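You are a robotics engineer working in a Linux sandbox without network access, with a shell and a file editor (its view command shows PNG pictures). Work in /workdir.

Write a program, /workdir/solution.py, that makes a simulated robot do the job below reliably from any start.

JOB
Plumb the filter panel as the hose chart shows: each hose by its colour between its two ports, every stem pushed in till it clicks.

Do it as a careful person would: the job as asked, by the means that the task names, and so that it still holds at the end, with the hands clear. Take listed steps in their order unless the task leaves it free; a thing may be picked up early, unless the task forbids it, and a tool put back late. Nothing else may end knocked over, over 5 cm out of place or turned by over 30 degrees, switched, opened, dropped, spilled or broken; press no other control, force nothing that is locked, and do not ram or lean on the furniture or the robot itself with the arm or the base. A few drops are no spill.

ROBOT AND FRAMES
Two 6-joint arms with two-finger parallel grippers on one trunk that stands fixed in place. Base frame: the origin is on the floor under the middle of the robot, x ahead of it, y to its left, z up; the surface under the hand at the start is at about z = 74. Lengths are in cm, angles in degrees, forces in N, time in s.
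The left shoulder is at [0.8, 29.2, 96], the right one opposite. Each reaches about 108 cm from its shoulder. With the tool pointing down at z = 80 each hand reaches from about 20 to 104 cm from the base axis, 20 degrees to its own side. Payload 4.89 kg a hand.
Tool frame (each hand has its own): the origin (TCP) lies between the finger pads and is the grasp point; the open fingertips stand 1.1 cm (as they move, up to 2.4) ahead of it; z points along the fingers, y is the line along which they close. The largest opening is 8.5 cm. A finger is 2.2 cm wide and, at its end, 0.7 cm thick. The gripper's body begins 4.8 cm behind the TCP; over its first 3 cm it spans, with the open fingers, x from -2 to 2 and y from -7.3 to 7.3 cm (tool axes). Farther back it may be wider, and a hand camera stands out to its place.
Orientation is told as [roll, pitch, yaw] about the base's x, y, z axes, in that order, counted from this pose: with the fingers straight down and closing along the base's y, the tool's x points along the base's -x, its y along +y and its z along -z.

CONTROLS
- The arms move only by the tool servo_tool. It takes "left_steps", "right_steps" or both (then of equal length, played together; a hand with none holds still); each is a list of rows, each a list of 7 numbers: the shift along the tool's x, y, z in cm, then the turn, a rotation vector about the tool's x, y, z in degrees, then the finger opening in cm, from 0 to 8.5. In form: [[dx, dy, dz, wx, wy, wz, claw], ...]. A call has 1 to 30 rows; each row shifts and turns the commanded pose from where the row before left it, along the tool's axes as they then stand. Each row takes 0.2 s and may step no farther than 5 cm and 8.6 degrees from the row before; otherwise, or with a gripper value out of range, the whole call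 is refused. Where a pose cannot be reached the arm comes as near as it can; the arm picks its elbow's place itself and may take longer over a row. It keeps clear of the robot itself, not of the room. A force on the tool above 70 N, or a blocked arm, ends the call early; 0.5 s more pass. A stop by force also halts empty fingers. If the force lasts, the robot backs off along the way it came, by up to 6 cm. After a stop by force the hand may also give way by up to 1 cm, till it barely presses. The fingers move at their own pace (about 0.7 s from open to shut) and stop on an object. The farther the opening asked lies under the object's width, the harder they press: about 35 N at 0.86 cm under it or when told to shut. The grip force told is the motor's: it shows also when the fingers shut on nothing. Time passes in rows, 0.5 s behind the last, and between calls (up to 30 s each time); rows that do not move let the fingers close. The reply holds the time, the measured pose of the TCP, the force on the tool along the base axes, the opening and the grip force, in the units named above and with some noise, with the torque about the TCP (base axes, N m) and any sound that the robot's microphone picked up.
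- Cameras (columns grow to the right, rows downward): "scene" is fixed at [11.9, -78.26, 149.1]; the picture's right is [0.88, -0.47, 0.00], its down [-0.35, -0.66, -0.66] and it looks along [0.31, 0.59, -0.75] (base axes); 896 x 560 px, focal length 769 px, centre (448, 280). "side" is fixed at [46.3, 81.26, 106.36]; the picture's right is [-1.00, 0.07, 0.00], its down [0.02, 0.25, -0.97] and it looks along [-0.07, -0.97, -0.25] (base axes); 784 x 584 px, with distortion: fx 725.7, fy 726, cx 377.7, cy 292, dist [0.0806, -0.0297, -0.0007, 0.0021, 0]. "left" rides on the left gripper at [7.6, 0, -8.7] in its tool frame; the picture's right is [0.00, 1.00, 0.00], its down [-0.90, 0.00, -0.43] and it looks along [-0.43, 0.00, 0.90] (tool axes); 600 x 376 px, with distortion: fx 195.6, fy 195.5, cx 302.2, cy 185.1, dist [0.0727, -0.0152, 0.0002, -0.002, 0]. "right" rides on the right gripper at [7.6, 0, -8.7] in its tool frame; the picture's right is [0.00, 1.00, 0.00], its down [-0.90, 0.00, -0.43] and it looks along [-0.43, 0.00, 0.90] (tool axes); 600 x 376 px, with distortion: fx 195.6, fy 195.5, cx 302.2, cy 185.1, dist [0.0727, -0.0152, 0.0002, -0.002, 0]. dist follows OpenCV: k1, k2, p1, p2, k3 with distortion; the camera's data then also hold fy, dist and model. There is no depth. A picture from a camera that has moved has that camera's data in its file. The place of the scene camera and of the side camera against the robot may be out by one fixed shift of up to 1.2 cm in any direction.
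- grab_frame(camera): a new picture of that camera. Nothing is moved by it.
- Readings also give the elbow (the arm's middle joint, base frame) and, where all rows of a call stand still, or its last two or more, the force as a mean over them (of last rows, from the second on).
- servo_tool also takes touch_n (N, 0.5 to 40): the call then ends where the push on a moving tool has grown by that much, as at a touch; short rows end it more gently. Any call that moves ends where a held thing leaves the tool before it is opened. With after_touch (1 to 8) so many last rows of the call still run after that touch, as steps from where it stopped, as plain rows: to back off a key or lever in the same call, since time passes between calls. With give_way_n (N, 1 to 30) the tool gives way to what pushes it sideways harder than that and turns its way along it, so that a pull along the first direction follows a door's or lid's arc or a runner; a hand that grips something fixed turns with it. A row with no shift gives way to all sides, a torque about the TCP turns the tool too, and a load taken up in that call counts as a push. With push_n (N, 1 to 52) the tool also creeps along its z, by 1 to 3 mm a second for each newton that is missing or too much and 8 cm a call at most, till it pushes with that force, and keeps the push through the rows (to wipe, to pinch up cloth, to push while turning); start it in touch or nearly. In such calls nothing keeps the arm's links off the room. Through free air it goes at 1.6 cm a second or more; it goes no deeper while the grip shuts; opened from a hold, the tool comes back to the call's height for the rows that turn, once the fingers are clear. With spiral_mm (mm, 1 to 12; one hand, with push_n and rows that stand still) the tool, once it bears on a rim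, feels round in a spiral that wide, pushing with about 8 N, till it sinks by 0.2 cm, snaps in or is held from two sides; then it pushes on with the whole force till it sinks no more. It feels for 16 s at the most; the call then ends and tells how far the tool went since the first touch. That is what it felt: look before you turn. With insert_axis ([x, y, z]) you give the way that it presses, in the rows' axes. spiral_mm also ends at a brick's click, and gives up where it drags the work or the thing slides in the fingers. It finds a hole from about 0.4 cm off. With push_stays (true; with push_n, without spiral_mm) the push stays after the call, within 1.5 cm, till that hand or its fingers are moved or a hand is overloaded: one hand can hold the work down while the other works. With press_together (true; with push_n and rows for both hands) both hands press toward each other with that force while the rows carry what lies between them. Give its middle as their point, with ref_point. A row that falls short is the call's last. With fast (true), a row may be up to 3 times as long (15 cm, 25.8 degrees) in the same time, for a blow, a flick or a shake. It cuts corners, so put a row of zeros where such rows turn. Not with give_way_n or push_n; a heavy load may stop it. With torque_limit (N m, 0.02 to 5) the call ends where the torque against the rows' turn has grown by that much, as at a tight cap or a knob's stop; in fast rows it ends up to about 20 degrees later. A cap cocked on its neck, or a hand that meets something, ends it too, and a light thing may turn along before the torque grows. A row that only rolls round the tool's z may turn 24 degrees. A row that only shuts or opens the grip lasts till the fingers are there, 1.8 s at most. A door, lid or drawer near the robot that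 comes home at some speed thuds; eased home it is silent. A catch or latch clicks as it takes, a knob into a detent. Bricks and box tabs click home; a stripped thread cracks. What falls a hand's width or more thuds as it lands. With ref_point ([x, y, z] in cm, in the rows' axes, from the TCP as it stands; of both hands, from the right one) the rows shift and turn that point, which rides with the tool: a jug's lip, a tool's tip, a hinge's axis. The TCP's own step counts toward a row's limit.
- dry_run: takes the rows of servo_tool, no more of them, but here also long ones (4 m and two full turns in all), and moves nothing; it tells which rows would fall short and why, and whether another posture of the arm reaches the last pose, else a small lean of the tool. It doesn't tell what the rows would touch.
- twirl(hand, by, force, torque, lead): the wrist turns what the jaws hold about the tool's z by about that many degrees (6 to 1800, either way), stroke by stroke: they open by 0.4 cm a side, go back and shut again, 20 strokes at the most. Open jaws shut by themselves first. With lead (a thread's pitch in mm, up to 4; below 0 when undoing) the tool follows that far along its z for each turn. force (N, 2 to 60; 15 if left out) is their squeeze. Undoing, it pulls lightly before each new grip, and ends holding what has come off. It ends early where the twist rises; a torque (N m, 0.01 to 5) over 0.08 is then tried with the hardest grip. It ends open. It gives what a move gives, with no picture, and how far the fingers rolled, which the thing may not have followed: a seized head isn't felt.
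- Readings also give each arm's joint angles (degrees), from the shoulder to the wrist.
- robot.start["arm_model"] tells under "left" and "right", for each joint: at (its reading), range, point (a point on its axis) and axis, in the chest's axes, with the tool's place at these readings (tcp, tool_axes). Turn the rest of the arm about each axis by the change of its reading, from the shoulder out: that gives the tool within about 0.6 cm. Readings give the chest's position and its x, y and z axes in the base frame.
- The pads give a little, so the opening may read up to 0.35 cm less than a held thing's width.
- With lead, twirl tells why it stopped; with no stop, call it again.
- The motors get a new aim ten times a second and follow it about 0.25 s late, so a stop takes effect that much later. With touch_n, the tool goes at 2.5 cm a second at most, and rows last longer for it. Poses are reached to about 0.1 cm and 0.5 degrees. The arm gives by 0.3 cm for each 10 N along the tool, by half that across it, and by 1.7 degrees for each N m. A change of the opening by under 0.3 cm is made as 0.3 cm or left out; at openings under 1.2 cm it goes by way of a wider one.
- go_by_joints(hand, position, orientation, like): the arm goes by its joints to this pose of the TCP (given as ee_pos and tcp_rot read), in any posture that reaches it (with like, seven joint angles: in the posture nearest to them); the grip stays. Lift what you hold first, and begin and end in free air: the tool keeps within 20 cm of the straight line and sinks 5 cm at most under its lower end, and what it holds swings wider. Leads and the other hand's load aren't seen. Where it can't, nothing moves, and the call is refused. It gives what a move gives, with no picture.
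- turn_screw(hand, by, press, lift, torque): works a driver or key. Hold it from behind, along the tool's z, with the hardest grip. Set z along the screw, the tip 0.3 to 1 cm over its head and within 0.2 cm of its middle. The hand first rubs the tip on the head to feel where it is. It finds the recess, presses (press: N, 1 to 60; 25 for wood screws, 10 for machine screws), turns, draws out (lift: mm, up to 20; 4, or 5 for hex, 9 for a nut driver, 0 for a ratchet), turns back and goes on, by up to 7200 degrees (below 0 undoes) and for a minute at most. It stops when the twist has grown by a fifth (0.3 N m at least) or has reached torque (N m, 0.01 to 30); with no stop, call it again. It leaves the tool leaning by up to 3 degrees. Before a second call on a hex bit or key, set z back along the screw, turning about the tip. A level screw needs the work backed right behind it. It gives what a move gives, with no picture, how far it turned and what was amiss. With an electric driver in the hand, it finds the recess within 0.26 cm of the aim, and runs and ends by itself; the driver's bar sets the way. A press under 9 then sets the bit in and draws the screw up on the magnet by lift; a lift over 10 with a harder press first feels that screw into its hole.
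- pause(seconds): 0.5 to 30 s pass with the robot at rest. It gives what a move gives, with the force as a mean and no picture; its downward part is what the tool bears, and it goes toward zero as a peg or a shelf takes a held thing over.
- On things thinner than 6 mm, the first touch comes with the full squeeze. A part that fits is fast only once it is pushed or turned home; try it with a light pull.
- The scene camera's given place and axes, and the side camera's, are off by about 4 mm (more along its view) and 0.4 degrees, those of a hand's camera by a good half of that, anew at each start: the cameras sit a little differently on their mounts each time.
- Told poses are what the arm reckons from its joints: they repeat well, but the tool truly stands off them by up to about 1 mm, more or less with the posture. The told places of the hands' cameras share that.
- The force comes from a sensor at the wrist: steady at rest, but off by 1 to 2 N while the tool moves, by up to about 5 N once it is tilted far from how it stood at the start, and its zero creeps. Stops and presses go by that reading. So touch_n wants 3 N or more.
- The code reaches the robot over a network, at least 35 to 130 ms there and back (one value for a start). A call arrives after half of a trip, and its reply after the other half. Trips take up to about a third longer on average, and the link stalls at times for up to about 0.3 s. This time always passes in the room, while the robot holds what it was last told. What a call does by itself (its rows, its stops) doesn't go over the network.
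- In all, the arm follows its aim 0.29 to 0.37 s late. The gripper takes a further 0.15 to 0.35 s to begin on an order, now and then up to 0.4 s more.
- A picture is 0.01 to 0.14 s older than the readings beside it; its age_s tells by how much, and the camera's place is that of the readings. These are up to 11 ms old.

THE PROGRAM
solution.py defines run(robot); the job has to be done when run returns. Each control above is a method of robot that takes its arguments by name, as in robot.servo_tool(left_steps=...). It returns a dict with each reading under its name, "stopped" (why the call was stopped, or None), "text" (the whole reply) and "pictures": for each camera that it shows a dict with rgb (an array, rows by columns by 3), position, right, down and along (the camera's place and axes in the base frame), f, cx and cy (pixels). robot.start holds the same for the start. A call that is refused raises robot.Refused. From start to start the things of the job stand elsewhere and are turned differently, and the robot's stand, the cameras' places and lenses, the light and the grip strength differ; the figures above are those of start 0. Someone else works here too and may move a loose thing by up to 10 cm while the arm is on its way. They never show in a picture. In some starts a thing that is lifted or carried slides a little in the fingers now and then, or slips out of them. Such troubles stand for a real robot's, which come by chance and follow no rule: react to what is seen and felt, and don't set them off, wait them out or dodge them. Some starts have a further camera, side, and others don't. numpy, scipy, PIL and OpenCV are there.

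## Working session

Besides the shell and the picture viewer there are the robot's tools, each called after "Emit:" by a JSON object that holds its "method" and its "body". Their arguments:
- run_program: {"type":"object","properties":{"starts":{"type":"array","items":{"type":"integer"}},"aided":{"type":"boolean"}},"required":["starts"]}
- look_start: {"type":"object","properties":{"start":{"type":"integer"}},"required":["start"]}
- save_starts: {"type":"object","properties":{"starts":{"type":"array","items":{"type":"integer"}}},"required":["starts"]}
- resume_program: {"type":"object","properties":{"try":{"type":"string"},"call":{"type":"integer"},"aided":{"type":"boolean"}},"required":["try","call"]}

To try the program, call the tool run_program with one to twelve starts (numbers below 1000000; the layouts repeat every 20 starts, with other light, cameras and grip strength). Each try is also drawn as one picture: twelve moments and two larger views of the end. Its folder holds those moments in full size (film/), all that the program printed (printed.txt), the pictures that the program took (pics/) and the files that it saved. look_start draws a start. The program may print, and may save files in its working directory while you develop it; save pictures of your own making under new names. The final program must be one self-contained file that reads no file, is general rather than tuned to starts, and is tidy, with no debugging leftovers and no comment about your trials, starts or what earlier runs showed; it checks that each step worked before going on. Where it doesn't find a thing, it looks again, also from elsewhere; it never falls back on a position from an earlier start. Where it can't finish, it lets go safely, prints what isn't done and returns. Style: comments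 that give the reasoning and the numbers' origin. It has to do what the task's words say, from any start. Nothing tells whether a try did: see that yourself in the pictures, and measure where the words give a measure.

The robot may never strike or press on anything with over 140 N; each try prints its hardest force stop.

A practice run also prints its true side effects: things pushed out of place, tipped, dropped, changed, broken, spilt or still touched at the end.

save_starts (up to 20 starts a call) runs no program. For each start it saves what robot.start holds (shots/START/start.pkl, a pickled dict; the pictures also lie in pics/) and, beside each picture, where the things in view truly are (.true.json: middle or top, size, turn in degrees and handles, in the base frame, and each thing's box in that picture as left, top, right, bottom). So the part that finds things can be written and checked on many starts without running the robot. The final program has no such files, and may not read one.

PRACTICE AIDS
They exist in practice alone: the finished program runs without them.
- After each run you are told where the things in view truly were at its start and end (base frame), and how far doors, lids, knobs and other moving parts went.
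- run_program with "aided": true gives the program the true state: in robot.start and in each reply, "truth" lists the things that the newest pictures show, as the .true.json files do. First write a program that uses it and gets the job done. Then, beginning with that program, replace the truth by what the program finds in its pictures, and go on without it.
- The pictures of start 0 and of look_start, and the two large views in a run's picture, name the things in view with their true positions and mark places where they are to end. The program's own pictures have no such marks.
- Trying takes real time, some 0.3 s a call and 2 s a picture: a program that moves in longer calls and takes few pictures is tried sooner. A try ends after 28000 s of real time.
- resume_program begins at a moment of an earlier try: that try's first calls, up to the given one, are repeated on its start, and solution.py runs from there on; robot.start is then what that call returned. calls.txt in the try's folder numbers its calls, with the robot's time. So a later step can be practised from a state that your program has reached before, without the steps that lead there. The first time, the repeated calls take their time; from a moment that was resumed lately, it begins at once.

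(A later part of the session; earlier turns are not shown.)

```bash
cd /workdir && cat src/d_panel.py src/e_chart.py src/f_room.py
```

```text
# --------------------------------------------------------------------------------------------------------- the panel
class Panel:
    """The panel's place (x, y, z of its frame's origin, and yaw)."""

    def __init__(self, place):
        self.place = np.array(place, float)
        self.origin, self.yaw, self.axes = self.place[:3], self.place[3], about_z(self.place[3])
        self.table = self.origin[2] - PORT_HEIGHT

    def to_base(self, points):
        return np.asarray(points, float) @ self.axes.T + self.origin

    def to_panel(self, points):
        return (np.asarray(points, float) - self.origin) @ self.axes

    def port(self, name):
        return self.to_base([*PORTS[name], 0])


def bore_contrast(grey, step):
    """How much darker (log ratio) each spot of a top view is than the darkest part of a ring round it.

    An empty port is a dark bore of 0.33 cm radius in a flat top of 0.7 cm radius."""
    level = cv2.GaussianBlur(np.log(grey + 12), (0, 0), 0.12 / step)
    ring = [cv2.warpAffine(level, np.float32([[1, 0, x], [0, 1, y]]), level.shape[::-1], borderMode=cv2.BORDER_REPLICATE)
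            for x, y, _ in heading(np.arange(0., 360, 45)) * 0.68 / step]
    return np.min(ring, 0) - level


def search_panel(view, height):
    """The place where the pattern of the ports fits a picture best, and the mean contrast of the bores there."""
    step = 0.15
    grid = level_grid([58, 0, height], (38, 50), step)
    contrast = np.clip(bore_contrast(view.sample(view.rgb.mean(2, dtype=np.float32), grid), step), 0, 0.4)
    contrast = cv2.GaussianBlur(cv2.dilate(contrast, np.ones((5, 5))), (0, 0), 2)     # allows for the camera's error
    found = []
    for yaw in np.arange(-35., 36):
        offsets = np.round(PORT_GRID @ about_z(yaw).T / step).astype(int)
        score = sum(np.roll(contrast, (-i, -j), (0, 1)) for i, j, _ in offsets) / len(offsets)
        best = np.unravel_index(score.argmax(), score.shape)
        found.append((score[best], *grid[best], yaw))
    score, *place = max(found)
    return Panel(place), score


def find_bore(view, expected, reach):
    """The pixel of a port's bore within reach of the expected point, or None. Views flatter than 37 degrees and
    the rows that the fingers may cover are not used."""
    if not view.shows(expected) or unit(view.centre - expected)[2] < 0.6:
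        return None
    step = 0.05
    grid = level_grid(expected, (reach + 1, reach + 1), step)
    grey = view.sample(view.rgb.mean(2, dtype=np.float32), grid)
    contrast = bore_contrast(grey, step) * (np.linalg.norm(grid - expected, axis=-1) < reach)
    darkest = np.unravel_index(contrast.argmax(), contrast.shape)
    if contrast[darkest] < 0.15:
        return None
    middle = grid[darkest]
    for _ in range(3):
        radius = np.linalg.norm(grid - middle, axis=-1)
        rim = np.percentile(grey[(radius > 0.5) & (radius < 0.7)], 20)
        weight = np.clip(0.7 * rim + 0.3 * grey[darkest] - grey, 0, None) * (radius < 0.55)
        if not weight.any():
            return None
        middle = np.tensordot(weight, grid, 2) / weight.sum()
    return view.pixel(middle)


def fit_panel(pictures, panel, mount, names, free_mount=False):
    """Fit the panel's place, and if asked the camera's mount, to the bores of the named ports in one hand's pictures.

    Returns panel, mount, the number of sightings that agree and their rms error in pixels."""
    grid = np.array([(*PORTS[name], 0) for name in names]).reshape(-1, 3)
    # Spreads: the told mounting errors; the panel may slide and turn, but it stands on the table.
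    spread = np.r_[np.repeat([0.25, np.radians(0.25)], 3) * (1 if free_mount else 1e-3), 1, 1, 0.03 if free_mount else 1e-3, 1]
    x = expected = np.r_[mount, panel.place]
    for reach in (1.0, 0.6, 0.4):
        ports = Panel(x[6:]).to_base(grid)
        seen = [[(i, pixel) for i, port in enumerate(ports) if (pixel := find_bore(View(p, x[:6]), port, reach)) is not None]
                for p in pictures]
        seen = [(p, [i for i, _ in s], np.array([pixel for _, pixel in s])) for p, s in zip(pictures, seen) if s]
        if not seen:
            return panel, mount, 0, np.inf

        def errors(x):
            ports = Panel(x[6:]).to_base(grid)
            return np.concatenate([View(p, x[:6]).pixel(ports[indices]) - pixels for p, indices, pixels in seen])

        x = least_squares(lambda x: np.r_[errors(x).ravel() / 0.4, (x - expected) / spread], x, loss='soft_l1', x_scale=spread).x
    error = np.linalg.norm(errors(x), axis=1)
    good = error < 1.5
    return Panel(x[6:]), x[:6], int(good.sum()), float(np.sqrt(np.sum(error[good] ** 2) / max(good.sum(), 1)))



# --------------------------------------------------------------------------------------------------------- the chart
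# The chart is an A3 sheet on an easel. On it, u runs from the middle to the left and v from the lower edge upward.
# It shows the panel from above; each port is a circle of 1.7 cm radius. All measured in a rectified picture.
CHART_SIZE, CHART_LEAN, CHART_FOOT = (42., 29.7), 30., 1.5      # width and height; lean; lower edge above the table
CHART_PORTS = {name: np.array([0.95 * y, 14.7 + 1.14 * x]) for name, (x, y) in PORTS.items()}


def chart_points(places, spots):
    """Where spots (u, v) of the sheet lie for each place of the chart (x, y, z of its lower edge's middle, and yaw)."""
    places, spots, lean = np.asarray(places)[..., None, :], np.asarray(spots, float), np.radians(CHART_LEAN)
    upward = heading(places[..., 3]) * np.sin(lean) + UP * np.cos(lean)
    return places[..., :3] + spots[..., :1] * heading(places[..., 3] + 90) + spots[..., 1:] * upward


def search_chart(views, panel):
    """The chart's place behind the panel, and how well it fits. The landmarks are the black and the blue cartridge of
    its drawing, 3.7 cm wide, each with white circles at its ends."""
    rows = (6.7, 11, 12.5, 17, 18.5, 22.7)
    inside = [(u, v) for u in (-1.45, 1.45) for v in rows]
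    outside = [(u, v) for u in (-2.3, 2.3) for v in rows] + [(u, v) for u in (-1, 1) for v in (5.5, 23.9)]
    circles = [(u, v + up) for v in (8.3, 21.1) for u, up in ((-1.25, 0.5), (1.25, -0.5), (0, -1.25), (0, 1.25))]
    spots = np.array(inside + outside + circles)
    weights = np.concatenate([np.full(len(part), weight / len(part)) for part, weight in ((inside, 1), (outside, -0.5), (circles, -0.5))])

    def fit(places):
        marks = [np.mean([np.minimum(view.sample(view.tint(colour), chart_points(places, spots + [CHART_PORTS[port][0], 0])) @ weights, 1)
                          for view in views], 0) for colour, port in (('black', 'CARBON IN'), ('blue', 'MEMBRANE IN'))]
        return (np.min(marks, 0) + np.mean(marks, 0)) / 2

    feet = panel.to_base(level_grid([27, 0, CHART_FOOT - PORT_HEIGHT], (16, 22), 0.7)).reshape(-1, 3)
    guesses = [np.c_[feet, np.full(len(feet), panel.yaw + yaw)] for yaw in np.arange(-35, 36, 7.)]
    best = np.vstack(guesses)[np.concatenate([fit(places) for places in guesses]).argmax()]
    place = best + climb(lambda offsets, _: fit(best + offsets), [0.5, 0.5, 0.2, 4], 12)
    return place, fit(place)


def drawn_line(first, second):
    """Spots along the line between two ports, outside their circles. The chart leads a line that would run through
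    a third port of the same row round it, 2.9 cm to the outside."""
    a, b = CHART_PORTS[first], CHART_PORTS[second]
    if a[1] == b[1] and abs(a[0] - b[0]) > 8:
        return np.linspace(a + 2.4 * unit(b - a), b + 2.4 * unit(a - b), 20) + [0, 2.9 * np.sign(a[1] - CHART_PORTS['PURE'][1])]
    return np.linspace(a + 2.2 * unit(b - a), b + 2.2 * unit(a - b), 20)


def read_chart(views, place):
    """The chart's lines as (colour, port, port). A line is a stripe that stands out in its colour from the paper
    0.8 cm to both sides for most of its length; the clearest ones are taken first, and no port has two."""
    found = []
    for first, second in combinations(PORTS, 2):
        line = drawn_line(first, second)
        across = unit(line[-1] - line[0])[::-1] * [1, -1]
        points = chart_points(place, line + (np.arange(-0.3, 0.31, 0.15)[:, None] + [0, -0.8, 0.8])[..., None, None] * across)
        for colour in COLOURS:
            tints = np.array([view.sample(view.tint(colour), points) for view in views])
            clear = np.percentile(tints[:, :, 0] - tints[:, :, 1:].max(2), 40, axis=-1).max()
            found.append((clear * (0.3 if colour == 'black' else 1), colour, first, second))        # colours are dark too
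    lines = []
    for clear, colour, first, second in sorted(found, reverse=True):
        if clear > 0.15 and not any(port in line for line in lines for port in (first, second)):
            lines.append((colour, first, second))
    return lines


# ------------------------------------------------------------------------------------------- room for the hand to move
NO_LOAD = np.empty((0, 4))


def gripper_spheres(opening):
    """The gripper as spheres (x, y, z, radius) in the tool frame, after the robot's description and its pictures."""
    half, tip = opening / 2, 2.4 - 1.3 * (opening / 8.5) ** 2
    side = [(x, half + 0.35, tip - back, 0.35) for x in (-0.75, 0.75) for back in (0.35, 1.4, 2.6)]
    side += [(0, half + 1.2, tip - 4.2, 1.2), (0, 0.6 * half + 3, -4, 1.4), (0, 0.2 * half + 4.9, -7, 1.6),
             (0, 0.5 * half + 1, -4.5, 2), (-4.3, 1, -9.7, 1.3), (-4.3, 1, -11.5, 1.3)]
    middle = [(0, 0, -7.5, 3), (0, 0, -12.5, 3.9), (0, 0, -16, 4), (0, 0, -20, 4.2), (8.1, 0, -10, 1.8), (5.5, 0, -11.5, 1.5)]
    return np.array(side + [(x, -y, z, r) for x, y, z, r in side] + middle)


def arch(a, b):
    """Points along a hose that rises from the ports a and b. It keeps its tight bend, so its legs lean together
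    up to a height of 14 cm."""
    rise = np.linspace(0, 1, 16)[:, None]
    inward = 0.9 * np.clip(1.4 * rise - 0.4, 0, 1) ** 1.3
    return np.vstack([port + ((a + b) / 2 - port) * inward + 14 * UP * rise for port in (a, b)])


class Room:
    """What the hands must keep clear of."""

    def __init__(self, arms):
        self.arms = arms
        self.panel = None
        self.chart = None               # middle of its lower edge and yaw
        self.standing = {}              # link -> points along its hose, in the panel frame

    def including(self, link, line):
        """The room as it would be with the link's hose along this line."""
        room = copy(self)
        room.standing = {**self.standing, link: self.panel.to_panel(line)}
        return room

    def distance(self, points):
        """From each point to the nearest obstacle. What is not yet located is assumed to fill all its likely room."""
        table = self.panel.table if self.panel else NOMINAL_TABLE
        distance = np.min([points[..., 2] - table, box_distance(points, (-50, -60, 0), (16, 60, 81)),        # own stand
                           box_distance(points, (-50, -25, 0), (9, 25, 104))], 0)                            # and trunk
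        if self.panel is None:
            return np.minimum(distance, points[..., 2] - table - 22)
        local = self.panel.to_panel(points)
        if self.chart is None:
            distance = np.minimum(distance, box_distance(local, (19, -36, -9), (50, 36, 19)))
        else:
            across, upward = chart_points(self.chart, np.eye(2)) - self.chart[:3]
            on_sheet = (points - self.chart[:3]) @ np.c_[across, upward, np.cross(across, upward)]
            half, height = CHART_SIZE[0] / 2, CHART_SIZE[1]
            distance = np.minimum(distance, box_distance(on_sheet, (-half, -3, -0.5), (half, height, 14)))   # with its easel
        plate = np.array([PLATE[0], PLATE[1], PLATE[2] - PORT_HEIGHT])
        distance = np.minimum(distance, box_distance(local, plate * [-1, -1, 2], plate))
        near = np.all(np.abs(local) < [22, 34, 26], -1)
        local, nearest = local[near], distance[near]
        for y, height, radius in CARTRIDGES:
            nearest = np.minimum(nearest, segment_distance(local, np.array([-5.8, y, height]), np.array([5.8, y, height])) - radius)
        beside_post = np.c_[cKDTree(PORT_GRID[:, :2]).query(local[:, :2])[0], local[:, 2]]
        nearest = np.minimum(nearest, box_distance(beside_post, (-POST_RADIUS, -PORT_HEIGHT), (POST_RADIUS, 0)))
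        if self.standing:
            nearest = np.minimum(nearest, cKDTree(np.vstack(list(self.standing.values()))).query(local)[0] - 0.6)
        distance[near] = nearest
        return distance

    def gaps(self, arm, joints, load, opening):
        """For each row of joint angles, the room round each sphere of gripper, load, wrist and forearm.

        The room that the joints have left counts too, 4 degrees as 1 cm. A hose that is not held upright sags."""
        tcp, axes, links, _ = arm.forward(joints)
        spheres = np.vstack([gripper_spheres(arm.opening if opening is None else opening), load])
        links = np.concatenate([links[:, 3:], (links[:, 2:3] + 3 * links[:, 3:4]) / 4, (links[:, 2:3] + links[:, 3:4]) / 2], 1)
        centres = np.concatenate([links, tcp[:, None] + spheres[:, :3] @ axes.transpose(0, 2, 1)], 1)
        other = self.arms[arm is self.arms[0]]
        distance = np.min([self.distance(centres)] + [segment_distance(centres, *link) - 11 for link in other.resting_links], 0)
        gaps = distance - np.r_[np.full(links.shape[1], 6.5), spheres[:, 3]]
        if len(load):
            gaps[:, -len(load):] -= 2 * np.linalg.norm((axes @ unit(load[0, :3] - load[1, :3]))[:, :2], axis=1, keepdims=True)
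        downward = 80 - angle_between(axes[:, :, 2], -UP)
        return np.c_[gaps, np.c_[np.minimum(joints - arm.limits[:, 0], arm.limits[:, 1] - joints), downward] / 4]

    def pose_gaps(self, arm, poses, load, opening):
        joints, found = arm.inverse(poses)
        return np.where(found[:, None], self.gaps(arm, joints, load, opening), -99.)

    def clearance(self, arm, poses, load=NO_LOAD, opening=None):
        return self.pose_gaps(arm, poses, load, opening).min(1)

    def crowding(self, arm, poses, load=NO_LOAD, opening=None):
        """A cost for each pose that grows as parts come within 2 cm of something; infinite for an overlap."""
        gaps = self.pose_gaps(arm, poses, load, opening)
        return np.where(gaps.min(1) > -0.3, np.sum(np.maximum(2 - gaps, 0) ** 2, 1), np.inf)

    def route(self, arm, goal, load=NO_LOAD):
        """A path of poses through free air to the goal, or None.

        The joints go straight from stop to stop. The stops lie above or behind both ends, and scattered between them.
        Legs are checked only when they are part of the shortest route so far. Each part has to keep 1 cm of room, or
        what it has at the ends; less than 3 cm costs extra."""
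        ends = np.array([arm.pose, goal])
        stops = [shifted(pose, rise * UP - back * tool_axes(pose[3:])[:, 2]) for pose in ends
                 for rise, back in ((3, 0), (8, 0), (15, 0), (22, 0), (0, 5), (4, 8), (10, 12))]
        stops, found = arm.inverse(np.vstack([ends, stops]))
        if not found[:2].all():
            return None
        needed = np.minimum(self.gaps(arm, stops[:2], load, None).min(0) - 0.3, 1)
        random = np.random.default_rng(0)
        stops = stops[found]
        pairs, share = stops[random.integers(len(stops), size=(2, 150))], random.random((150, 1))
        scattered = pairs[0] * share + pairs[1] * (1 - share) + random.normal(size=(150, 6)) * [10, 10, 14, 20, 20, 15]
        stops = np.vstack([stops, scattered[self.gaps(arm, scattered, load, None).min(1) > 3][:30]])
        costs = 2 + np.linalg.norm((stops[:, None] - stops) * [0.5, 0.5, 0.4, 0.2, 0.2, 0.15], axis=-1)
        legs = {}
        for _ in range(150):
            previous = dijkstra(costs, indices=0, return_predecessors=True)[1]
            chain = [1]
            while chain[0] > 0:
                chain.insert(0, previous[chain[0]])
            if chain[0] < 0:
                break
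            fresh = [leg for leg in zip(chain, chain[1:]) if leg not in legs]
            if not fresh:
                return paced(arm, *(np.concatenate(part) for part in zip(*(legs[leg] for leg in zip(chain, chain[1:])))))
            for i, j in fresh:
                joints = np.linspace(stops[i], stops[j], 3 + int(costs[i, j] / 0.7))[1:]
                gaps = self.gaps(arm, joints, load, None)
                legs[i, j] = joints, gaps[:, :-7].min(1)
                costs[i, j] += 0.4 * np.sum(np.maximum(3 - legs[i, j][1], 0) ** 2) if np.all(gaps >= needed) else np.inf
        return None


def paced(arm, joints, room):
    """The poses of the rows along a line of joint angles. The arm cuts corners at speed, so it is slow in tight places."""
    tcp, axes, _, _ = arm.forward(joints)
    turns = np.degrees(Rotation.from_matrix(axes[:-1].transpose(0, 2, 1) @ axes[1:]).magnitude())
    rows = np.maximum(np.linalg.norm(np.diff(tcp, axis=0), axis=1) / 4.4, turns / 7.5) / np.clip(0.35 + room[1:] / 8, 0.45, 1)
    rows = np.r_[0, np.cumsum(rows)]
    tcp, axes, _, _ = arm.forward(np.column_stack([np.interp(np.linspace(0, rows[-1], int(rows[-1]) + 2), rows, angles) for angles in joints.T]))
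    return np.c_[tcp, tool_angles(axes)]
```

```bash
cd /workdir && cat src/g_plugs.py src/h_hoses.py src/i_plans.py
```

```text
# ---------------------------------------------------------------------------------------------------- finding plugs
class Plug:
    """A plug's middle and its axis, which points toward the stem's tip."""

    def __init__(self, colour, middle, axis, score=0.):
        self.colour, self.middle, self.axis, self.score = colour, np.array(middle, float), unit(axis), score
        self.tip, self.root = self.middle + self.axis * PLUG_LENGTH / 2, self.middle - self.axis * PLUG_LENGTH / 2
        self.body = self.root + self.axis * BODY_LENGTH / 2


# A plug's outline as points: place along the axis from its middle, place across it, the outward direction along and
# across, the radius of the round end that an oblique view adds there, and the part that the point belongs to.
SIDES, ENDS, TUBE, STEM, COLLAR = range(5)
SHOULDER = PLUG_LENGTH / 2 - STEM_LENGTH
BLUR = 0.05                             # a strong colour spreads this far over its edge in a picture
OUTLINE = np.array(
    [(s, side * BODY_RADIUS, 0, side, 0, SIDES) for s in (-1.75, -1.3, -0.8, -0.3, 0.15) for side in (-1, 1)]
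    + [(s, side * 0.45, out, 0, 0.45, ENDS) for s, out in ((SHOULDER, 1), (-PLUG_LENGTH / 2, -1)) for side in (-1, 1)]
    + [(s, side * TUBE_RADIUS, 0, side, 0, TUBE) for s in (-2.7, -3.2) for side in (-1, 1)]
    + [(s, side * STEM_RADIUS, 0, side, 0, STEM) for s in (1.2, 1.7) for side in (-1, 1)]
    + [(PLUG_LENGTH / 2, 0, 1, 0, 0.25, STEM), (SHOULDER, 0, -1, 0, -0.2, COLLAR)])


def outline_contrast(views, colour, middles, axes, gap):
    """For each guess of a plug's pose, the mean step in tint across each part of its outline, over the views that
    show it. The tint is sampled this gap inside and outside the edge."""
    along, across, out_along, out_across, rim, part = OUTLINE.T
    along, across = along + BLUR * out_along, across + BLUR * out_across
    weights = (part[:, None] == np.arange(5)) / np.bincount(part.astype(int))
    total, count = np.zeros((len(middles), 5)), np.zeros((len(middles), 1))
    for view in views:
        seen = view.shows(middles + 2 * axes) & view.shows(middles - 2 * axes)
        middle, axis = middles[seen, None], axes[seen, None]
        ray = unit(middle - view.centre)
        sideways = unit(np.cross(axis, ray))
        onward, slant = np.cross(ray, sideways), np.abs(np.sum(axis * ray, -1, keepdims=True))
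        edge = middle + along[:, None] * axis + across[:, None] * sideways + (rim * out_along)[:, None] * slant * onward
        outward = gap * (out_along[:, None] * onward + out_across[:, None] * sideways)
        if seen.any():
            pairs = np.stack([edge - outward, edge + outward])
            inside, outside = np.concatenate([view.sample(view.tint(colour), pairs[:, :, part < STEM]),
                                              view.sample(view.tint('white'), pairs[:, :, part >= STEM])], 2)
            total[seen] += (inside - outside) @ weights
            count[seen] += 1
    return total / np.maximum(count, 1)


def plug_likeness(contrast):
    """About 1 for a plug in plain view. It is low unless the body's sides and ends, collar and tube are all there."""
    needed = np.min(contrast[:, [SIDES, ENDS, COLLAR, TUBE]] * [1, 1.3, 1.2, 2.5], 1)
    return 0.5 * needed + contrast @ [0.1, 0.15, 0.05, 0.15, 0.05]


def fit_plug(views, guess, shift, turn, penalty=None):
    """Move a plug to where its outline fits the views best, going from coarse edges to fine ones.

    shift and turn are the spreads of the search along and about the base's axes; penalty weighs unlikely poses."""
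    gaps = np.r_[np.full(3, 0.32), np.linspace(0.3, 0.13, 9)]

    def moved(offsets):
        return guess.middle + offsets[..., :3], Rotation.from_rotvec(offsets[..., 3:], degrees=True).apply(guess.axis)

    def fit(offsets, number):
        contrast = outline_contrast(views, guess.colour, *moved(offsets), gaps[number])
        return contrast @ [1, 0.4, 0.3, 0.15, 0] - (penalty(*moved(offsets)) if penalty else 0)

    middle, axis = moved(climb(fit, np.r_[np.ones(3) * shift, np.ones(3) * turn], len(gaps)))
    score = plug_likeness(outline_contrast(views, guess.colour, middle[None], axis[None], 0.32))[0]
    return Plug(guess.colour, middle, axis, score)


def mean_seen(views, points, measure):
    """The mean of measure(view) over the views that show each point; 0 where none does."""
    seen = np.array([view.shows(points) for view in views])
    return np.sum(seen * np.array([measure(view) for view in views]), 0) / np.maximum(seen.sum(0), 1)


def search_plugs(views, colour, places, axes, penalty, most):
    """The plugs of a colour whose bodies are at some of the places with about one of the axes, best first.

    A patch of the colour as thick as a body, with something much whiter a stem's distance away, is worth a full test."""
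    def thickness(view):
        width = 2 * BODY_RADIUS * view.focal[0] / np.median(np.linalg.norm(places - view.centre, axis=1))
        core = cv2.erode(cv2.GaussianBlur(view.tint(colour), (0, 0), width / 8), np.ones((max(int(width / 3), 1),) * 2))
        return np.minimum(view.sample(cv2.morphologyEx(core, cv2.MORPH_TOPHAT, np.ones((int(3.5 * width) | 1,) * 2)), places), 0.8)

    def stem_contrast(view):
        body, stem, tube = view.sample(view.tint('white'), bodies + np.array([0, 2.1, -2.1])[:, None, None] * axes)
        return np.minimum(stem - np.maximum(body, tube), 0.8)

    thick = mean_seen(views, places, thickness)
    spots = np.argsort(-thick)[:min(np.sum(thick > 0.3), 12000)]
    if len(spots) == 0:
        return []
    bodies, thick, axes = np.repeat(places[spots], len(axes), 0), np.repeat(thick[spots], len(axes)), np.tile(axes, (len(spots), 1))
    promising = np.argsort(-mean_seen(views, bodies, stem_contrast) - thick)[:15000]
    bodies, axes = bodies[promising], axes[promising]
    middles = bodies + axes * STEM_LENGTH / 2
    score = plug_likeness(outline_contrast(views, colour, middles, axes, 0.32))
    plugs = []
    for _ in range(most):
        best = score.argmax()
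        if score[best] < 0.3:
            break
        plug = fit_plug(views, Plug(colour, middles[best], axes[best]), 0.25, 7, penalty)
        score[np.linalg.norm(bodies - bodies[best], axis=1) < 1] = 0
        score[segment_distance(bodies, plug.root, plug.middle) < 1] = 0
        if plug.score > 0.3 and all(np.linalg.norm(plug.body - other.body) > 1.1 for other in plugs):
            plugs.append(plug)
    return sorted(plugs, key=lambda plug: -plug.score)


# ---------------------------------------------------------------------------------------------------- finding hoses
HALF_STEPS = 24
TRACE_STEP = TUBE_LENGTH / 2 / HALF_STEPS


class Hose:
    """A loose hose: its plugs and the middle line of its tube from the first plug's root on."""

    def __init__(self, plugs, tube, score):
        self.plugs, self.tube, self.score, self.colour = plugs, tube, score, plugs[0].colour
        ends = [np.linspace(plug.tip, plug.root, 8) for plug in plugs]
        self.line = np.vstack([ends[0], tube] + [end[::-1] for end in ends[1:]])
        radii = [STEM_RADIUS] * 3 + [BODY_RADIUS] * 5
        self.radii = np.array(radii + [TUBE_RADIUS] * len(tube) + radii[::-1] * (len(plugs) - 1))
        self.turning = np.sum(wrapped(np.diff(azimuth(np.diff(tube, axis=0)))))     # to the left, from the first plug


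def tube_likeness(views, colour, points, directions):
    total, count = np.zeros(len(points)), np.zeros(len(points))
    for view in views:
        sideways = unit(np.cross(directions, points - view.centre))
        tint = view.sample(view.streaks(colour), points + np.array([0, -0.2, 0.2, -0.65, 0.65])[:, None, None] * sideways)
        seen = view.shows(points)
        total += seen * np.minimum([0.4, 0.3, 0.3, -0.2, -0.2] @ tint, 1)
        count += seen
    return np.where(count > 0, total / np.maximum(count, 1), 0.2)


def first_in_cell(coordinates, count):
    """Marks the first few rows that fall into each unit cell."""
    cells = np.round(coordinates) @ 257. ** np.arange(coordinates.shape[1])
    order = np.argsort(cells, kind='stable')
    marks = np.zeros(len(cells), bool)
    marks[order] = np.arange(len(cells)) - np.searchsorted(cells[order], cells[order]) < count
    return marks


def trace_tube(views, plug, table, steps):
    """Follow the tube from a plug's root (beam search in space; it bends smoothly, and it rests on the table if it can).

    Returns the likely paths, best first, with their last directions and their mean scores."""
    turns = np.radians([(a, b) for a in (-26, -16, -7, 0, 7, 16, 26) for b in (-9, 0, 9)])
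    stiffness = turns ** 2 @ [0.8, 1.5]
    paths, directions, scores = plug.root[None, None], -plug.axis[None], np.zeros(1)
    for _ in range(steps):
        left = unit(np.cross(UP, directions + [1e-6, 0, 0]))
        directions = unit(directions[:, None] + turns[:, :1] * left[:, None]
                          + turns[:, 1:] * np.cross(directions, left)[:, None]).reshape(-1, 3)
        points = np.repeat(paths[:, -1], len(turns), 0) + TRACE_STEP * directions
        height = points[:, 2] - table - TUBE_RADIUS
        scores = ((scores[:, None] - stiffness).ravel() + tube_likeness(views, plug.colour, points, directions)
                  - 0.02 * np.clip(height, 0, 2) - np.maximum(-height, 0))
        kept = np.argsort(-scores)[:np.sum(scores > scores.max() - 5)]
        kept = kept[first_in_cell(np.c_[points / 0.35, directions / 0.25][kept], 1)]
        kept = kept[first_in_cell(np.c_[points / 2, directions][kept], 15)][:300]     # one branch must not crowd others out
        paths = np.concatenate([paths[kept // len(turns)], points[kept, None]], 1)
        directions, scores = directions[kept], scores[kept]
    return paths, directions, scores / steps


def search_hoses(views, colour, places, table):
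    """The hoses of one colour that lie at some of the places: pairs of plugs whose traces meet head on."""
    def unrest(middles, axes):          # most plugs lie flat on the table, and none lies under it
        height = middles[:, 2] - 0.8 * axes[:, 2] - table - BODY_RADIUS
        return 0.1 * np.abs(height) + 0.5 * np.maximum(-height, 0) + 0.3 * np.abs(axes[:, 2])

    plugs = [plug for plug in search_plugs(views, colour, places, heading(np.arange(0., 360, 15)), unrest, 12) if plug.score > 0.5]
    halves = [(plug, *trace_tube(views, plug, table, HALF_STEPS)) for plug in plugs]
    traced = []
    for (plug, paths, directions, scores), (other, others, backward, other_scores) in combinations(halves, 2):
        miss = np.linalg.norm(paths[:, None, -1] - others[:, -1], axis=-1) + angle_between(directions[:, None], -backward) / 60
        rating = np.where(miss < 1.6, (scores[:, None] + other_scores) / 2 - 0.1 * miss, 0)
        i, j = np.unravel_index(rating.argmax(), rating.shape)
        if rating[i, j] > 0.3:
            traced.append(Hose([plug, other], np.vstack([paths[i, :-1], (paths[i, -1] + others[j, -1]) / 2, others[j, -2::-1]]), rating[i, j]))
    hoses = []
    for hose in sorted(traced, key=lambda hose: -hose.score - 0.3 * min(plug.score for plug in hose.plugs)):
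        if not any(plug in other.plugs for other in hoses for plug in hose.plugs):
            hoses.append(hose)
    return hoses



def search_hanging(views, guess, anchor, table):
    """The free plug of a hose that is seated at the anchor, and how sure that is (about 1 in plain view).

    It is nearly always close to the guess, but it may have been pushed aside. A real plug has its tube rising from it."""
    def oddness(middles, axes):
        miss = np.sum(((middles - guess.middle) / [0.8, 0.8, 0.5]) ** 2, -1) + (angle_between(axes, guess.axis) / 8) ** 2
        return 0.25 * miss / (miss + 4)

    places = np.vstack([level_grid(anchor + UP * z, (7, 7), 0.25).reshape(-1, 3) for z in np.arange(-3.5, 3.5, 0.3)])
    places = places[np.linalg.norm(places[:, :2] - anchor[:2], axis=1) > 1.5]
    axes = unit(np.vstack([-UP] + [heading(np.arange(0., 360, 45)) * lean - UP for lean in (0.2, 0.45)]))
    plugs = [fit_plug(views, guess, 0.3, 4, oddness), *search_plugs(views, guess.colour, places, axes, oddness, 6)]
    ratings = [(plug.score + trace_tube(views, plug, table, 12)[2][0]) / 2 - oddness(plug.middle, plug.axis) for plug in plugs]
    print('   cands', [(round(float(r), 2), round(float(p.score), 2), (p.middle - guess.middle).round(1).tolist()) for r, p in zip(ratings, plugs)][:4])
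    return plugs[int(np.argmax(ratings))], max(ratings)


# ----------------------------------------------------------------------------------------------------------- planning
OPEN = 3.0                              # leaves 0.8 cm on each side of a plug, and passes the other plug 4 cm away
PAD_WIDTH = 2.2
PAD_CORNER = np.array([-1.1, 0., 2.4])  # the corner of the closed finger pads that is farthest from the camera
# A hose with one plug upright, measured in pictures: (outward, upward) from that plug's shoulder to the other's tip.
HANGING = np.array([(0, 1.3), (0, 2.6), (0.1, 4), (0.2, 5.4), (0.4, 6.8), (0.6, 8.2), (0.9, 9.6), (1.2, 11), (1.6, 12.3),
                    (2.3, 13.5), (3.4, 14.2), (4.7, 14), (5.7, 13.1), (6.2, 11.8), (6.3, 10.4), (6, 9), (5.6, 7.6), (5.2, 6.2),
                    (4.7, 4.8), (4.2, 3.4), (3.7, 2), (3.3, 0.7), (3.1, -0.3), (2.9, -1.35), (2.7, -2.4), (2.5, -3.4)])
OWN_LEG = 10                            # so many of these points lie above the upright plug


class Hold:
    """How a plug sits in the fingers: its tip, its axis and the side that the hand is on, in the tool frame.

    The fingers lie at a slant to the plug, so that the tube passes the gripper's body. The pads reach depth past the
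    plug's axis; 0.55 cm just clears the table. They leave so much of its length free, which clears the port."""

    def __init__(self, slant=33., depth=0.55, free=2.):
        self.slant, self.depth, self.free = slant, depth, free
        sine, cosine = np.sin(np.radians(slant)), np.cos(np.radians(slant))
        self.axis, self.side = np.array([sine, 0., cosine]), np.array([cosine, 0., -sine])
        self.tip = PAD_CORNER + (free + PAD_WIDTH * sine) * self.axis + depth * self.side

    def corrected(self, tip, slant):
        """The hold with the plug's tip at this point of the tool frame, and the plug pivoted to this slant."""
        hold = Hold(slant)
        hold.tip = tip
        return hold

    def pose(self, tip, axis, side):
        """The hand's pose with the plug's tip and axis as given and the hand toward that side of it."""
        across = unit(np.cross(axis, side))
        angles = tool_angles(np.c_[axis, np.cross(across, axis), across] @ [self.axis, self.side, np.cross(self.axis, self.side)])
        return pose_with(self.tip, tip, angles)

    def upright(self, tip, yaw):
        """The pose with the plug pointing down. The hand then leans toward the azimuth yaw + 180."""
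        return self.pose(tip, -UP, -heading(yaw))

    def load(self, hang):
        """The hose as spheres, with its other plug toward the tool's +y (hang 1) or -y (hang -1)."""
        line = self.tip - (HANGING[:, 1:] + STEM_LENGTH) * self.axis + HANGING[:, :1] * [0, hang, 0]
        return np.c_[line, np.where(np.abs(HANGING[:, 1]) < 2, BODY_RADIUS, TUBE_RADIUS) + 0.3]


DEEP_HOLD = Hold(depth=1.1, free=2.2)   # for a hanging plug, where no table is in the pads' way


def hanging_line(anchor, out):
    return anchor + HANGING[:, :1] * out + HANGING[:, 1:] * UP


def hanging_plug(colour, anchor, out):
    root, _, middle, _, tip = hanging_line(anchor, out)[-5:]
    return Plug(colour, middle, tip - root)


class Link:
    """One line of the chart, and the ports of it that have their plug."""

    def __init__(self, colour, *ports):
        self.colour, self.ports, self.seated, self.failures = colour, ports, [], 0

    def __str__(self):
        return f'{self.colour} hose {self.ports[0]} - {self.ports[1]}'

    def other(self, port):
        return self.ports[self.ports[0] == port]


def way_off(pose, hold):
    """The poses through which the open hand leaves a seated plug: up its tube, then away from it."""
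    side = tool_axes(pose[3:]) @ hold.side
    return [shifted(pose, 2 * UP + 0.5 * side), shifted(pose, 4 * UP + 4.5 * side)]


def seat_costs(room, arm, hold, port, yaws):
    """For each yaw, how crowded the hand is as it seats a plug in the port and leaves it."""
    poses = [hold.upright(room.panel.port(port) - UP * STEM_LENGTH, yaw) for yaw in yaws]
    return room.crowding(arm, [[pose, way_off(pose, hold)[1]][k] for pose in poses for k in (0, 1)], opening=OPEN).reshape(-1, 2) @ [1, 0.3]


def before_grasp(grasp, distance):
    """The pose from which the fingers slide along their length round a plug."""
    return shifted(grasp, -distance * tool_axes(grasp[3:])[:, 2])


def plan_second_end(room, arm, link, plug, port):
    """How to bring the plug that hangs from this port to the link's other one: cost, grasp and carrying poses.

    The plug is taken from outside and swung round the seated one, and the hand turns along to spare the hose a twist."""
    anchor, goal = room.panel.port(port), room.panel.port(link.other(port))
    hold, out, onward = DEEP_HOLD, plug.tip - anchor, goal - anchor
    room = room.including(link, hanging_line(anchor, 0 * UP)[:OWN_LEG])
    grasps = np.array([hold.pose(plug.tip, plug.axis, heading(azimuth(out) + aside)) for aside in np.arange(-75, 76, 15)])
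    grasp_costs = room.crowding(arm, [before_grasp(grasp, distance) for grasp in grasps for distance in (0, 2, 6)], opening=OPEN)
    grasp_costs = grasp_costs.reshape(-1, 3) @ [1, 0.5, 0.5] + np.linspace(-2, 2, 11) ** 2
    yaws = np.arange(-180., 180, 15)
    seating = seat_costs(room, arm, hold, link.other(port), yaws)
    options = []
    for i in np.argsort(grasp_costs)[:3]:
        for swing in (azimuth(onward) - azimuth(out)) % 360 + np.array([0, -360]):
            twists = wrapped(yaws - grasps[i, 5] - 0.65 * swing)
            costs = grasp_costs[i] + seating + (twists / 30) ** 2 + (swing / 90) ** 2
            for j in [j for j in np.argsort(costs)[:2] if costs[j] < np.inf]:
                reach = np.linspace(np.linalg.norm(out[:2]) + 1, np.linalg.norm(onward), 9) + 2 * np.sin(np.linspace(0, np.pi, 9))
                tips = anchor + reach[:, None] * heading(azimuth(out) + np.linspace(0, swing, 9)) + np.linspace(2.5, 4, 9)[:, None] * UP
                turns = np.linspace(0, 0.65 * swing + twists[j], 9)
                options.append((costs[j], grasps[i], [hold.upright(tip, yaw) for tip, yaw in zip(tips, grasps[i, 5] + turns)]))
    if not options:
        return np.inf, None, None
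    poses = np.vstack([[grasp, *carry] for _, grasp, carry in options])
    carrying = room.crowding(arm, poses, hold.load(0)[:4], 2 * BODY_RADIUS).reshape(-1, 10)[:, 1:].mean(1)
    carrying[np.abs(np.diff(arm.inverse(poses)[0][:, 5].reshape(-1, 10))).max(1) > 180] = np.inf        # through the wrist's stop
    return min([(cost + extra, grasp, carry) for (cost, grasp, carry), extra in zip(options, carrying)], key=lambda plan: plan[0])


def plan_first_end(room, arms, link, hold):
    """The ways to seat a hose's first plug as (cost, arm, port, yaw, hang), cheapest first. The other plug must hang
    freely, and one of the arms must be able to take it from there to its port."""
    ways = []
    yaws = room.panel.yaw + np.arange(-150., 151, 15)
    for port in link.ports:
        anchor = room.panel.port(port)
        poses = [hold.upright(anchor + UP * rise, yaw) for yaw in yaws for rise in (-STEM_LENGTH, 3, 8)]
        leaving = {arm: 0.3 * seat_costs(room, arm, hold, port, yaws) for arm in arms}
        for hang in (1, -1):
            costs = {arm: room.crowding(arm, poses, hold.load(hang), OPEN).reshape(-1, 3).sum(1) + leaving[arm] for arm in arms}
            for i in [i for i in np.argsort(np.min(list(costs.values()), 0))[:6] if any(costs[arm][i] < np.inf for arm in arms)]:
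                hanging = hanging_plug(link.colour, anchor, heading(yaws[i] + 90 * hang))
                second = min(plan_second_end(room, arm, link, hanging, port)[0] for arm in arms)
                ways += [(costs[arm][i] + second, arm, port, yaws[i], hang) for arm in arms]
    return sorted([way for way in ways if way[0] < np.inf], key=lambda way: way[0])


def plan_views(room, arm, link, target, count):
    """Poses that show a hanging plug from well different sides, with nothing before it and little right behind it."""
    yaws = np.arange(-180., 180, 15)
    poses = np.array([camera_pose(target, distance, pitch, yaw) for yaw in yaws for pitch in (-28, -40, -52) for distance in (22, 28)])
    rays = unit(target - np.array([point_of(pose, CAMERA) for pose in poses]))
    without = room.including(link, hanging_line(room.panel.port(link.seated[0]), 0 * UP)[:OWN_LEG])
    before, behind = (without.distance(target + rays[:, None] * steps[:, None]).min(1) for steps in (np.arange(-16., -1), np.arange(1., 4.5, 0.7)))
    costs = (room.crowding(arm, poses) + 10 * np.maximum(1.5 - before, 0) ** 2 + 2 * np.maximum(1 - behind, 0) ** 2
             + np.tile([0, 1], len(poses) // 2) + ((arm.inverse(poses)[0][:, 5] - arm.read('joint angles')[-1]) / 150) ** 2 + 9 * (room.clearance(arm, poses) < 1.5))
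    for _ in range(count):
        best = costs.argmin()
        if costs[best] < np.inf:
            yield poses[best]
        costs += (np.maximum(75 - angle_between(rays, rays[best]), 0) / 20) ** 2
```

```bash
cd /workdir && cat dev/dbg.py dev/logs.py dev/seats.py dev/res.py dev/x1.py dev/data.py dev/t10.py dev/t31.py dev/ed.py build.sh; ls; ls runs | tail -30
```

```text
import pickle, time, sys, traceback
_run = run
class Spy:
    """Logs every call; keeps the truth away from the program."""
    def __init__(s, robot):
        s.r, s.log, s.Refused = robot, [], robot.Refused
        s.start = {k: v for k, v in robot.start.items() if k != 'truth'}
    def __getattr__(s, name):
        def call(**k):
            rep = getattr(s.r, name)(**k)
            f = sys._getframe(1); chain = []
            while f and f.f_code.co_name != 'run':
                if not f.f_code.co_name.startswith('<') and f.f_code.co_name not in ('servo', 'follow', 'move', '_go2', 'lean'): chain.append(f.f_code.co_name)
                f = f.f_back
            e = {a: b for a, b in rep.items() if a not in ('pictures', 'text')}
            e.update(call=name, args=k, chain='/'.join(chain[::-1][1:]), n=len(s.log) + 1, real=time.time())
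            if name == 'grab_frame': e['pic'] = {a: b for a, b in rep['pictures'][k['camera']].items() if a != 'rgb'}
            s.log.append(e)
            return {a: b for a, b in rep.items() if a != 'truth'}
        return call
_made = []
_init = Plumber.__init__
def _init2(self, robot): _init(self, robot); _made.append(self)
Plumber.__init__ = _init2
_fails = []
_go = Plumber.go
def _go2(self, arm, pose, load=NO_LOAD):
    t = time.time(); ok = _go(self, arm, pose, load)
    if not ok: _fails.append(dict(n=len(_spy.log), arm=arm.name, start=arm.pose, goal=pose, load=load, opening=arm.opening, standing=list(self.room.standing.values())))
    return ok
Plumber.go = _go2
_check = Plumber.check_hold
def check_hold(self, arm):
    if sys._getframe(1).f_code.co_name != 'seat': arm.look()
    _check(self, arm)
Plumber.check_hold = check_hold
np.set_printoptions(suppress=True, linewidth=200)
_print = print
_lines = []
def print(*a):
    _lines.append(f'[{len(_spy.log)}] ' + ' '.join(map(str, a)))
    if not str(a[0]).startswith(' ') and not VERBOSE_OFF: _print(_lines[-1])
VERBOSE_OFF = True
def run(robot):
    global _spy
    _spy = spy = Spy(robot); t = time.time()
    try: _run(spy)
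    except Exception as e:
        _lines.append(traceback.format_exc()); _print('CRASH', len(spy.log), repr(e)[:200])
    finally:
        p = _made[0]
        pickle.dump(dict(log=spy.log, start={k: v for k, v in robot.start.items() if k != 'pictures'}, mounts={a.name: a.mount for a in p.arms},
                         panel=p.panel and p.panel.place, chart=p.room.chart, fails=_fails), open('log.pkl', 'wb'))
        open('lines.txt', 'w').write('\n'.join(_lines) + '\n'); _print('real', round(time.time() - t))
from lib import *
import pickle, json, glob, time, os
from mont import mont
np.set_printoptions(linewidth=200, suppress=True, precision=2)
class Run:
    def __init__(s, name):
        s.dir = f'/workdir/runs/{name}'; s.__dict__.update(pickle.load(open(s.dir + '/log.pkl', 'rb')))
        s.P = Panel(s.panel); s.pics = [e for e in s.log if 'pic' in e]
        s.files = sorted(f for f in glob.glob(s.dir + '/pics/*.png') if not os.path.basename(f).startswith('000_'))
        for e, f in zip(s.pics, s.files): e['file'] = f
    def view(s, e):
        if isinstance(e, int): e = s.log[e - 1]
        return View(dict(e['pic'], rgb=np.ascontiguousarray(cv2.imread(e['file'])[..., ::-1])), s.mounts.get(e['args']['camera'], np.zeros(6)))
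    def pose(s, e, arm): return np.r_[e[arm + '_ee_pos'], e[arm + '_tcp_rot']]
def draw_plug(im, v, p, k=1, col=(0, 255, 0), off=(0, 0)):
    for q in (p.tip, p.middle + SHOULDER * p.axis, p.root): cv2.circle(im, tuple((((v.pixel(q) - off) + .5) * k).astype(int)), 2, col, -1)
def show(name, a=0, b=None, skip=('look_round',)):
    r = Run(name)
    for e in r.log[a - 1 if a else 0:b]:
        if any(k in e['chain'] for k in skip) or e['call']=='dry_run': continue
        if 'pic' in e: print(e['n'], e['chain'][-30:], os.path.basename(e['file']), [(t['centre'], t['tilt']) for t in e.get('truth', []) if 'plug' in t['name'] and t['centre'][2] > 75.5][:6]); continue
        h = [k for k in e['args'] if k.endswith('_steps')][0][:-6]
        o = {k: v for k, v in e['args'].items() if k in ('push_n', 'spiral_mm', 'touch_n')}
        print(e['n'], e['chain'][-30:], h[0], len(e['args'][h + '_steps']), o or '', f"t={e['t']:.1f}", r.pose(e, h), 'F', np.round(e[h + '_ft_force']), 'w', e[h + '_grip_width'], e.get('heard') or '', (e['stopped'] or '')[28:110])
if __name__ == '__main__':
    import sys; show(sys.argv[1], *map(int, sys.argv[2:]))
from logs import *
import sys
def inhand(r,e,last,h,hold):
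    pose=r.pose(last,h); A=tool_axes(pose[3:]); mid=point_of(pose,hold.tip-2.1*hold.axis)
    T=[t for t in e.get('truth',[]) if 'plug' in t['name'] and np.linalg.norm(np.array(t['centre'])-mid)<2]
    if not T: return '(-)'
    t=min(T,key=lambda t:np.linalg.norm(np.array(t['centre'])-mid)); d=(np.array(t['centre'])-mid)@A
    return f"({d@hold.axis:+.1f} {d@hold.side:+.1f} {d[1]:+.1f} {t['tilt']}°)"
brief='-a' not in sys.argv
for name in [a for a in sys.argv[1:] if a[0]!='-']:
    r=Run(name); L=open(r.dir+'/lines.txt').read().split('\n'); 
    lines=['']; last=None
    for e in r.log:
        if 'pic' not in e and e['call']!='dry_run': last=e
        c=e['chain']
        if 'pic' in e and ('reach_for' in c or c.endswith('seat/look')):
            h=e['args']['camera']; hold=DEEP_HOLD if 'second' in c else Hold()
            if 'reach_for' in c and 'push_home' not in c: lines.append(f"{e['n']:4d} {h[0]} {'B' if 'second' in c else 'A'}")
            lines[-1]+=' '+inhand(r,e,last,h,hold)
        if 'pop' in str(e.get('heard')) or 'thud' in str(e.get('heard')): lines[-1]+=f" !{e['heard']}@{e['n']}"
        for l in L:
            if l.startswith(f"[{e['n']}] "):
                w=l.split(']',1)[1]
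                if w.split()[0] in ('feel','push','rim'): lines[-1]+=' '+w.split()[0][0]+'['+' '.join(w[w.index('[')+1:w.index(']')].split())+']'+('*' if 'snap' in w else '')
                if w[1]!=' ': lines[-1]+=f" !{e['n']}"+l.split(':',1)[-1][:70]
    print(name, 'grip', max(e.get('left_gripper_force',0) for e in r.log), 'clicks', sum(l.count('*') for l in lines), 't', [e['t'] for e in r.log if 't' in e][-1])
    for l in lines:
        if l and (not brief or '!' in l or l.count(' r[')>1 or l.count(' p[')!=1): print(l)


import pickle
def restore(robot, name):
    d = pickle.load(open(f'/workdir/runs/{name}/log.pkl', 'rb'))
    class R:
        start = d['start']; Refused = robot.Refused
        def __getattr__(s, k): return getattr(robot, k)
    p = Plumber(R())
    p.room.panel, p.room.chart = Panel(d['panel']), d['chart']
    rep = robot.servo_tool(left_steps=None) if False else robot.pause(seconds=0.5)
    for a in p.arms:
        a.mount = d['mounts'][a.name]; a.reading = rep; a.yaw = float(a.read('tcp_rot')[2])
    return p
def run(robot):
    p = Plumber(robot); left, right = p.arms
    p.park(left); p.go(right, np.array([50, -20, 105, 0, 0, 0.]))
    rng = np.random.default_rng(1); out = []
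    for arm, N in ((right, 900),):
        P = np.c_[rng.uniform(18, 95, 6000), rng.uniform(-62, 40, 6000), rng.uniform(76, 102, 6000), np.zeros(6000), rng.choice([57, 8, -33, -50], 6000), rng.uniform(-170, 170, 6000)]
        J, ok = arm.inverse(P)
        for pose, j in list(zip(P[ok], J[ok]))[:N]:
            poses = np.linspace(arm.pose, pose, 5); axes = tool_axes(poses[:, 3:])
            shifts = np.einsum('nji,nj->ni', axes[:-1], np.diff(poses[:, :3], axis=0))
            turns = Rotation.from_matrix(axes[:-1].transpose(0, 2, 1) @ axes[1:]).as_rotvec(degrees=True)
            r = robot.dry_run(right_steps=np.c_[shifts, turns, np.full(4, 3.)].tolist())
            out.append((pose, j, r['text']))
    pickle.dump(out, open('dry.pkl', 'wb'))
from lib import *
import pickle, json, glob, time
from mont import mont
def load(i, new=False):
    d = pickle.load(open(f'/workdir/runs/{"013" if new else "011" if i < 10 else "012"}_start{i}/S.pkl', 'rb'))
    d['panel'] = Panel(np.r_[d['left']['place'][:2], 81.25, d['left']['place'][3]])
    for h in ('left', 'right'):
        d[h]['views'] = [View(p, d[h]['mount']) for p in d[h]['survey']]; d[h]['cviews'] = [View(p, d[h]['mount']) for p in d[h]['cal']]
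    d['view'] = View(d['first'], d['left']['mount'])
    return d
def top(im): return np.ascontiguousarray(im[::-1, ::-1, ::-1])
def fake(d):
    class Rb: start = d['start']
    return Rb
from data import *
import sys
np.set_printoptions(linewidth=200,suppress=True)
def draw(P,V,H,sd,res=0.1):
    g=P.to_base(level_grid([0,sd*32,0.4-7.25],(34,19),res)); im=0;n=1e-6
    for v in V:
        m=v.shows(g)[...,None]; im=im+v.sample(v.rgb,g)*m.astype(float); n=n+m
    im=top((im/n).astype(np.uint8))
    def px(q): q=P.to_panel(q); return (int((sd*32+19-q[1])/res),int((34-q[0])/res))
    for h in H:
        for q in h.line:
            z=np.clip((q[2]-P.table-0.3)/1.2,0,1); cv2.circle(im,px(q),2,(int(255*z),int(255*(1-z)),int(255*z)),-1)
    return im
if __name__=='__main__':
  ims=[];labs=[]
  for i in map(int,sys.argv[1:]):
    d=load(i); P=d['panel']
    for h,sd,cols in (('left',1,('red','yellow')),('right',-1,('blue','black'))):
        V=d[h]['views'][1:]; HH=[]
        g=P.to_base(np.concatenate([level_grid([0,sd*31,z-7.25],(36,20),0.3).reshape(-1,3) for z in (0.7,1.5)]))
        s=''
        for c in cols:
            t=time.time(); H=search_hoses(V,c,g,P.table); t=time.time()-t; HH+=H
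            s+=f' | {c} {t:.1f}s '+' '.join(f'[{x.score:.2f} {min(p.score for p in x.plugs):.2f} L{(len(x.tube)-1)*.6:.1f} {x.turning:.0f}]' for x in H)
        print(i,s); ims.append(draw(P,V,HH,sd)); labs.append(f'{i}')
  mont(ims,'../v/a.png',6,330,labs)
from t10 import *
from multiprocessing import Pool
def one(a):
    i,h=a; d=load(i); P=d['panel']; sd=1 if h=='left' else -1
    V=d[h]['views'][1:]; g=P.to_base(np.concatenate([level_grid([0,sd*31,z-7.25],(36,20),0.3).reshape(-1,3) for z in (0.7,1.5)]))
    H=[x for c in (('red','yellow') if sd>0 else ('blue','black')) for x in search_hoses(V,c,g,P.table)]
    near=min([np.min(np.linalg.norm(a.line[:,None,:2]-b.line[:,:2],axis=-1)) for a,b in combinations(H,2)] or [0])
    if near<1.6 or len(H)!=(4 if sd>0 else 3):
        pts=np.vstack([x.line for x in H]); 
        return f'{i}{h[0]} n={len(H)} {near:.1f}',draw(P,V,[],sd,0.1)
with Pool(8) as p: R=[r for r in p.map(one,[(i,h) for i in range(20) for h in ('left','right')]) if r]
print([r[0] for r in R]); mont([r[1] for r in R],'../v/a.png',7,270,[r[0] for r in R])
def sub(f,*pairs):
    f='/workdir/src/'+f if '/' not in f else f
    s=open(f).read()
    for a,b in pairs:
        assert s.count(a)>=1,(f,a)
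        s=s.replace(a,b)
    open(f,'w').write(s)
def between(f,a,b,new):
    f='/workdir/src/'+f if '/' not in f else f
    s=open(f).read(); i=s.index(a); j=s.index(b,i) if b else len(s)
    open(f,'w').write(s[:i]+new+s[j:])
#!/bin/bash
# build.sh [extra files]: library (+ main unless extra files are given) -> solution.py
cd /workdir
cat src/[a-y]_*.py > dev/lib.py
if [ $# -gt 0 ]; then cat dev/lib.py "$@" > solution.py; else cat dev/lib.py src/z_*.py > solution.py; fi
python3 -m py_compile solution.py && wc -l solution.py
__pycache__
build.sh
dev
pics
runs
shots
solution.py
src
start0
v
026_start13
026_start2
026_start6
027_start2
028_start0
029_start0
029_start13
029_start2
029_start6
029_start8
029_start9
030_start0
030_start13
030_start2
030_start6
030_start9
031_start0
031_start13
031_start2
031_start3
031_start5
031_start6
031_start7
031_start9
032_start0
032_start2
032_start3
032_start5
032_start6
032_start9
```

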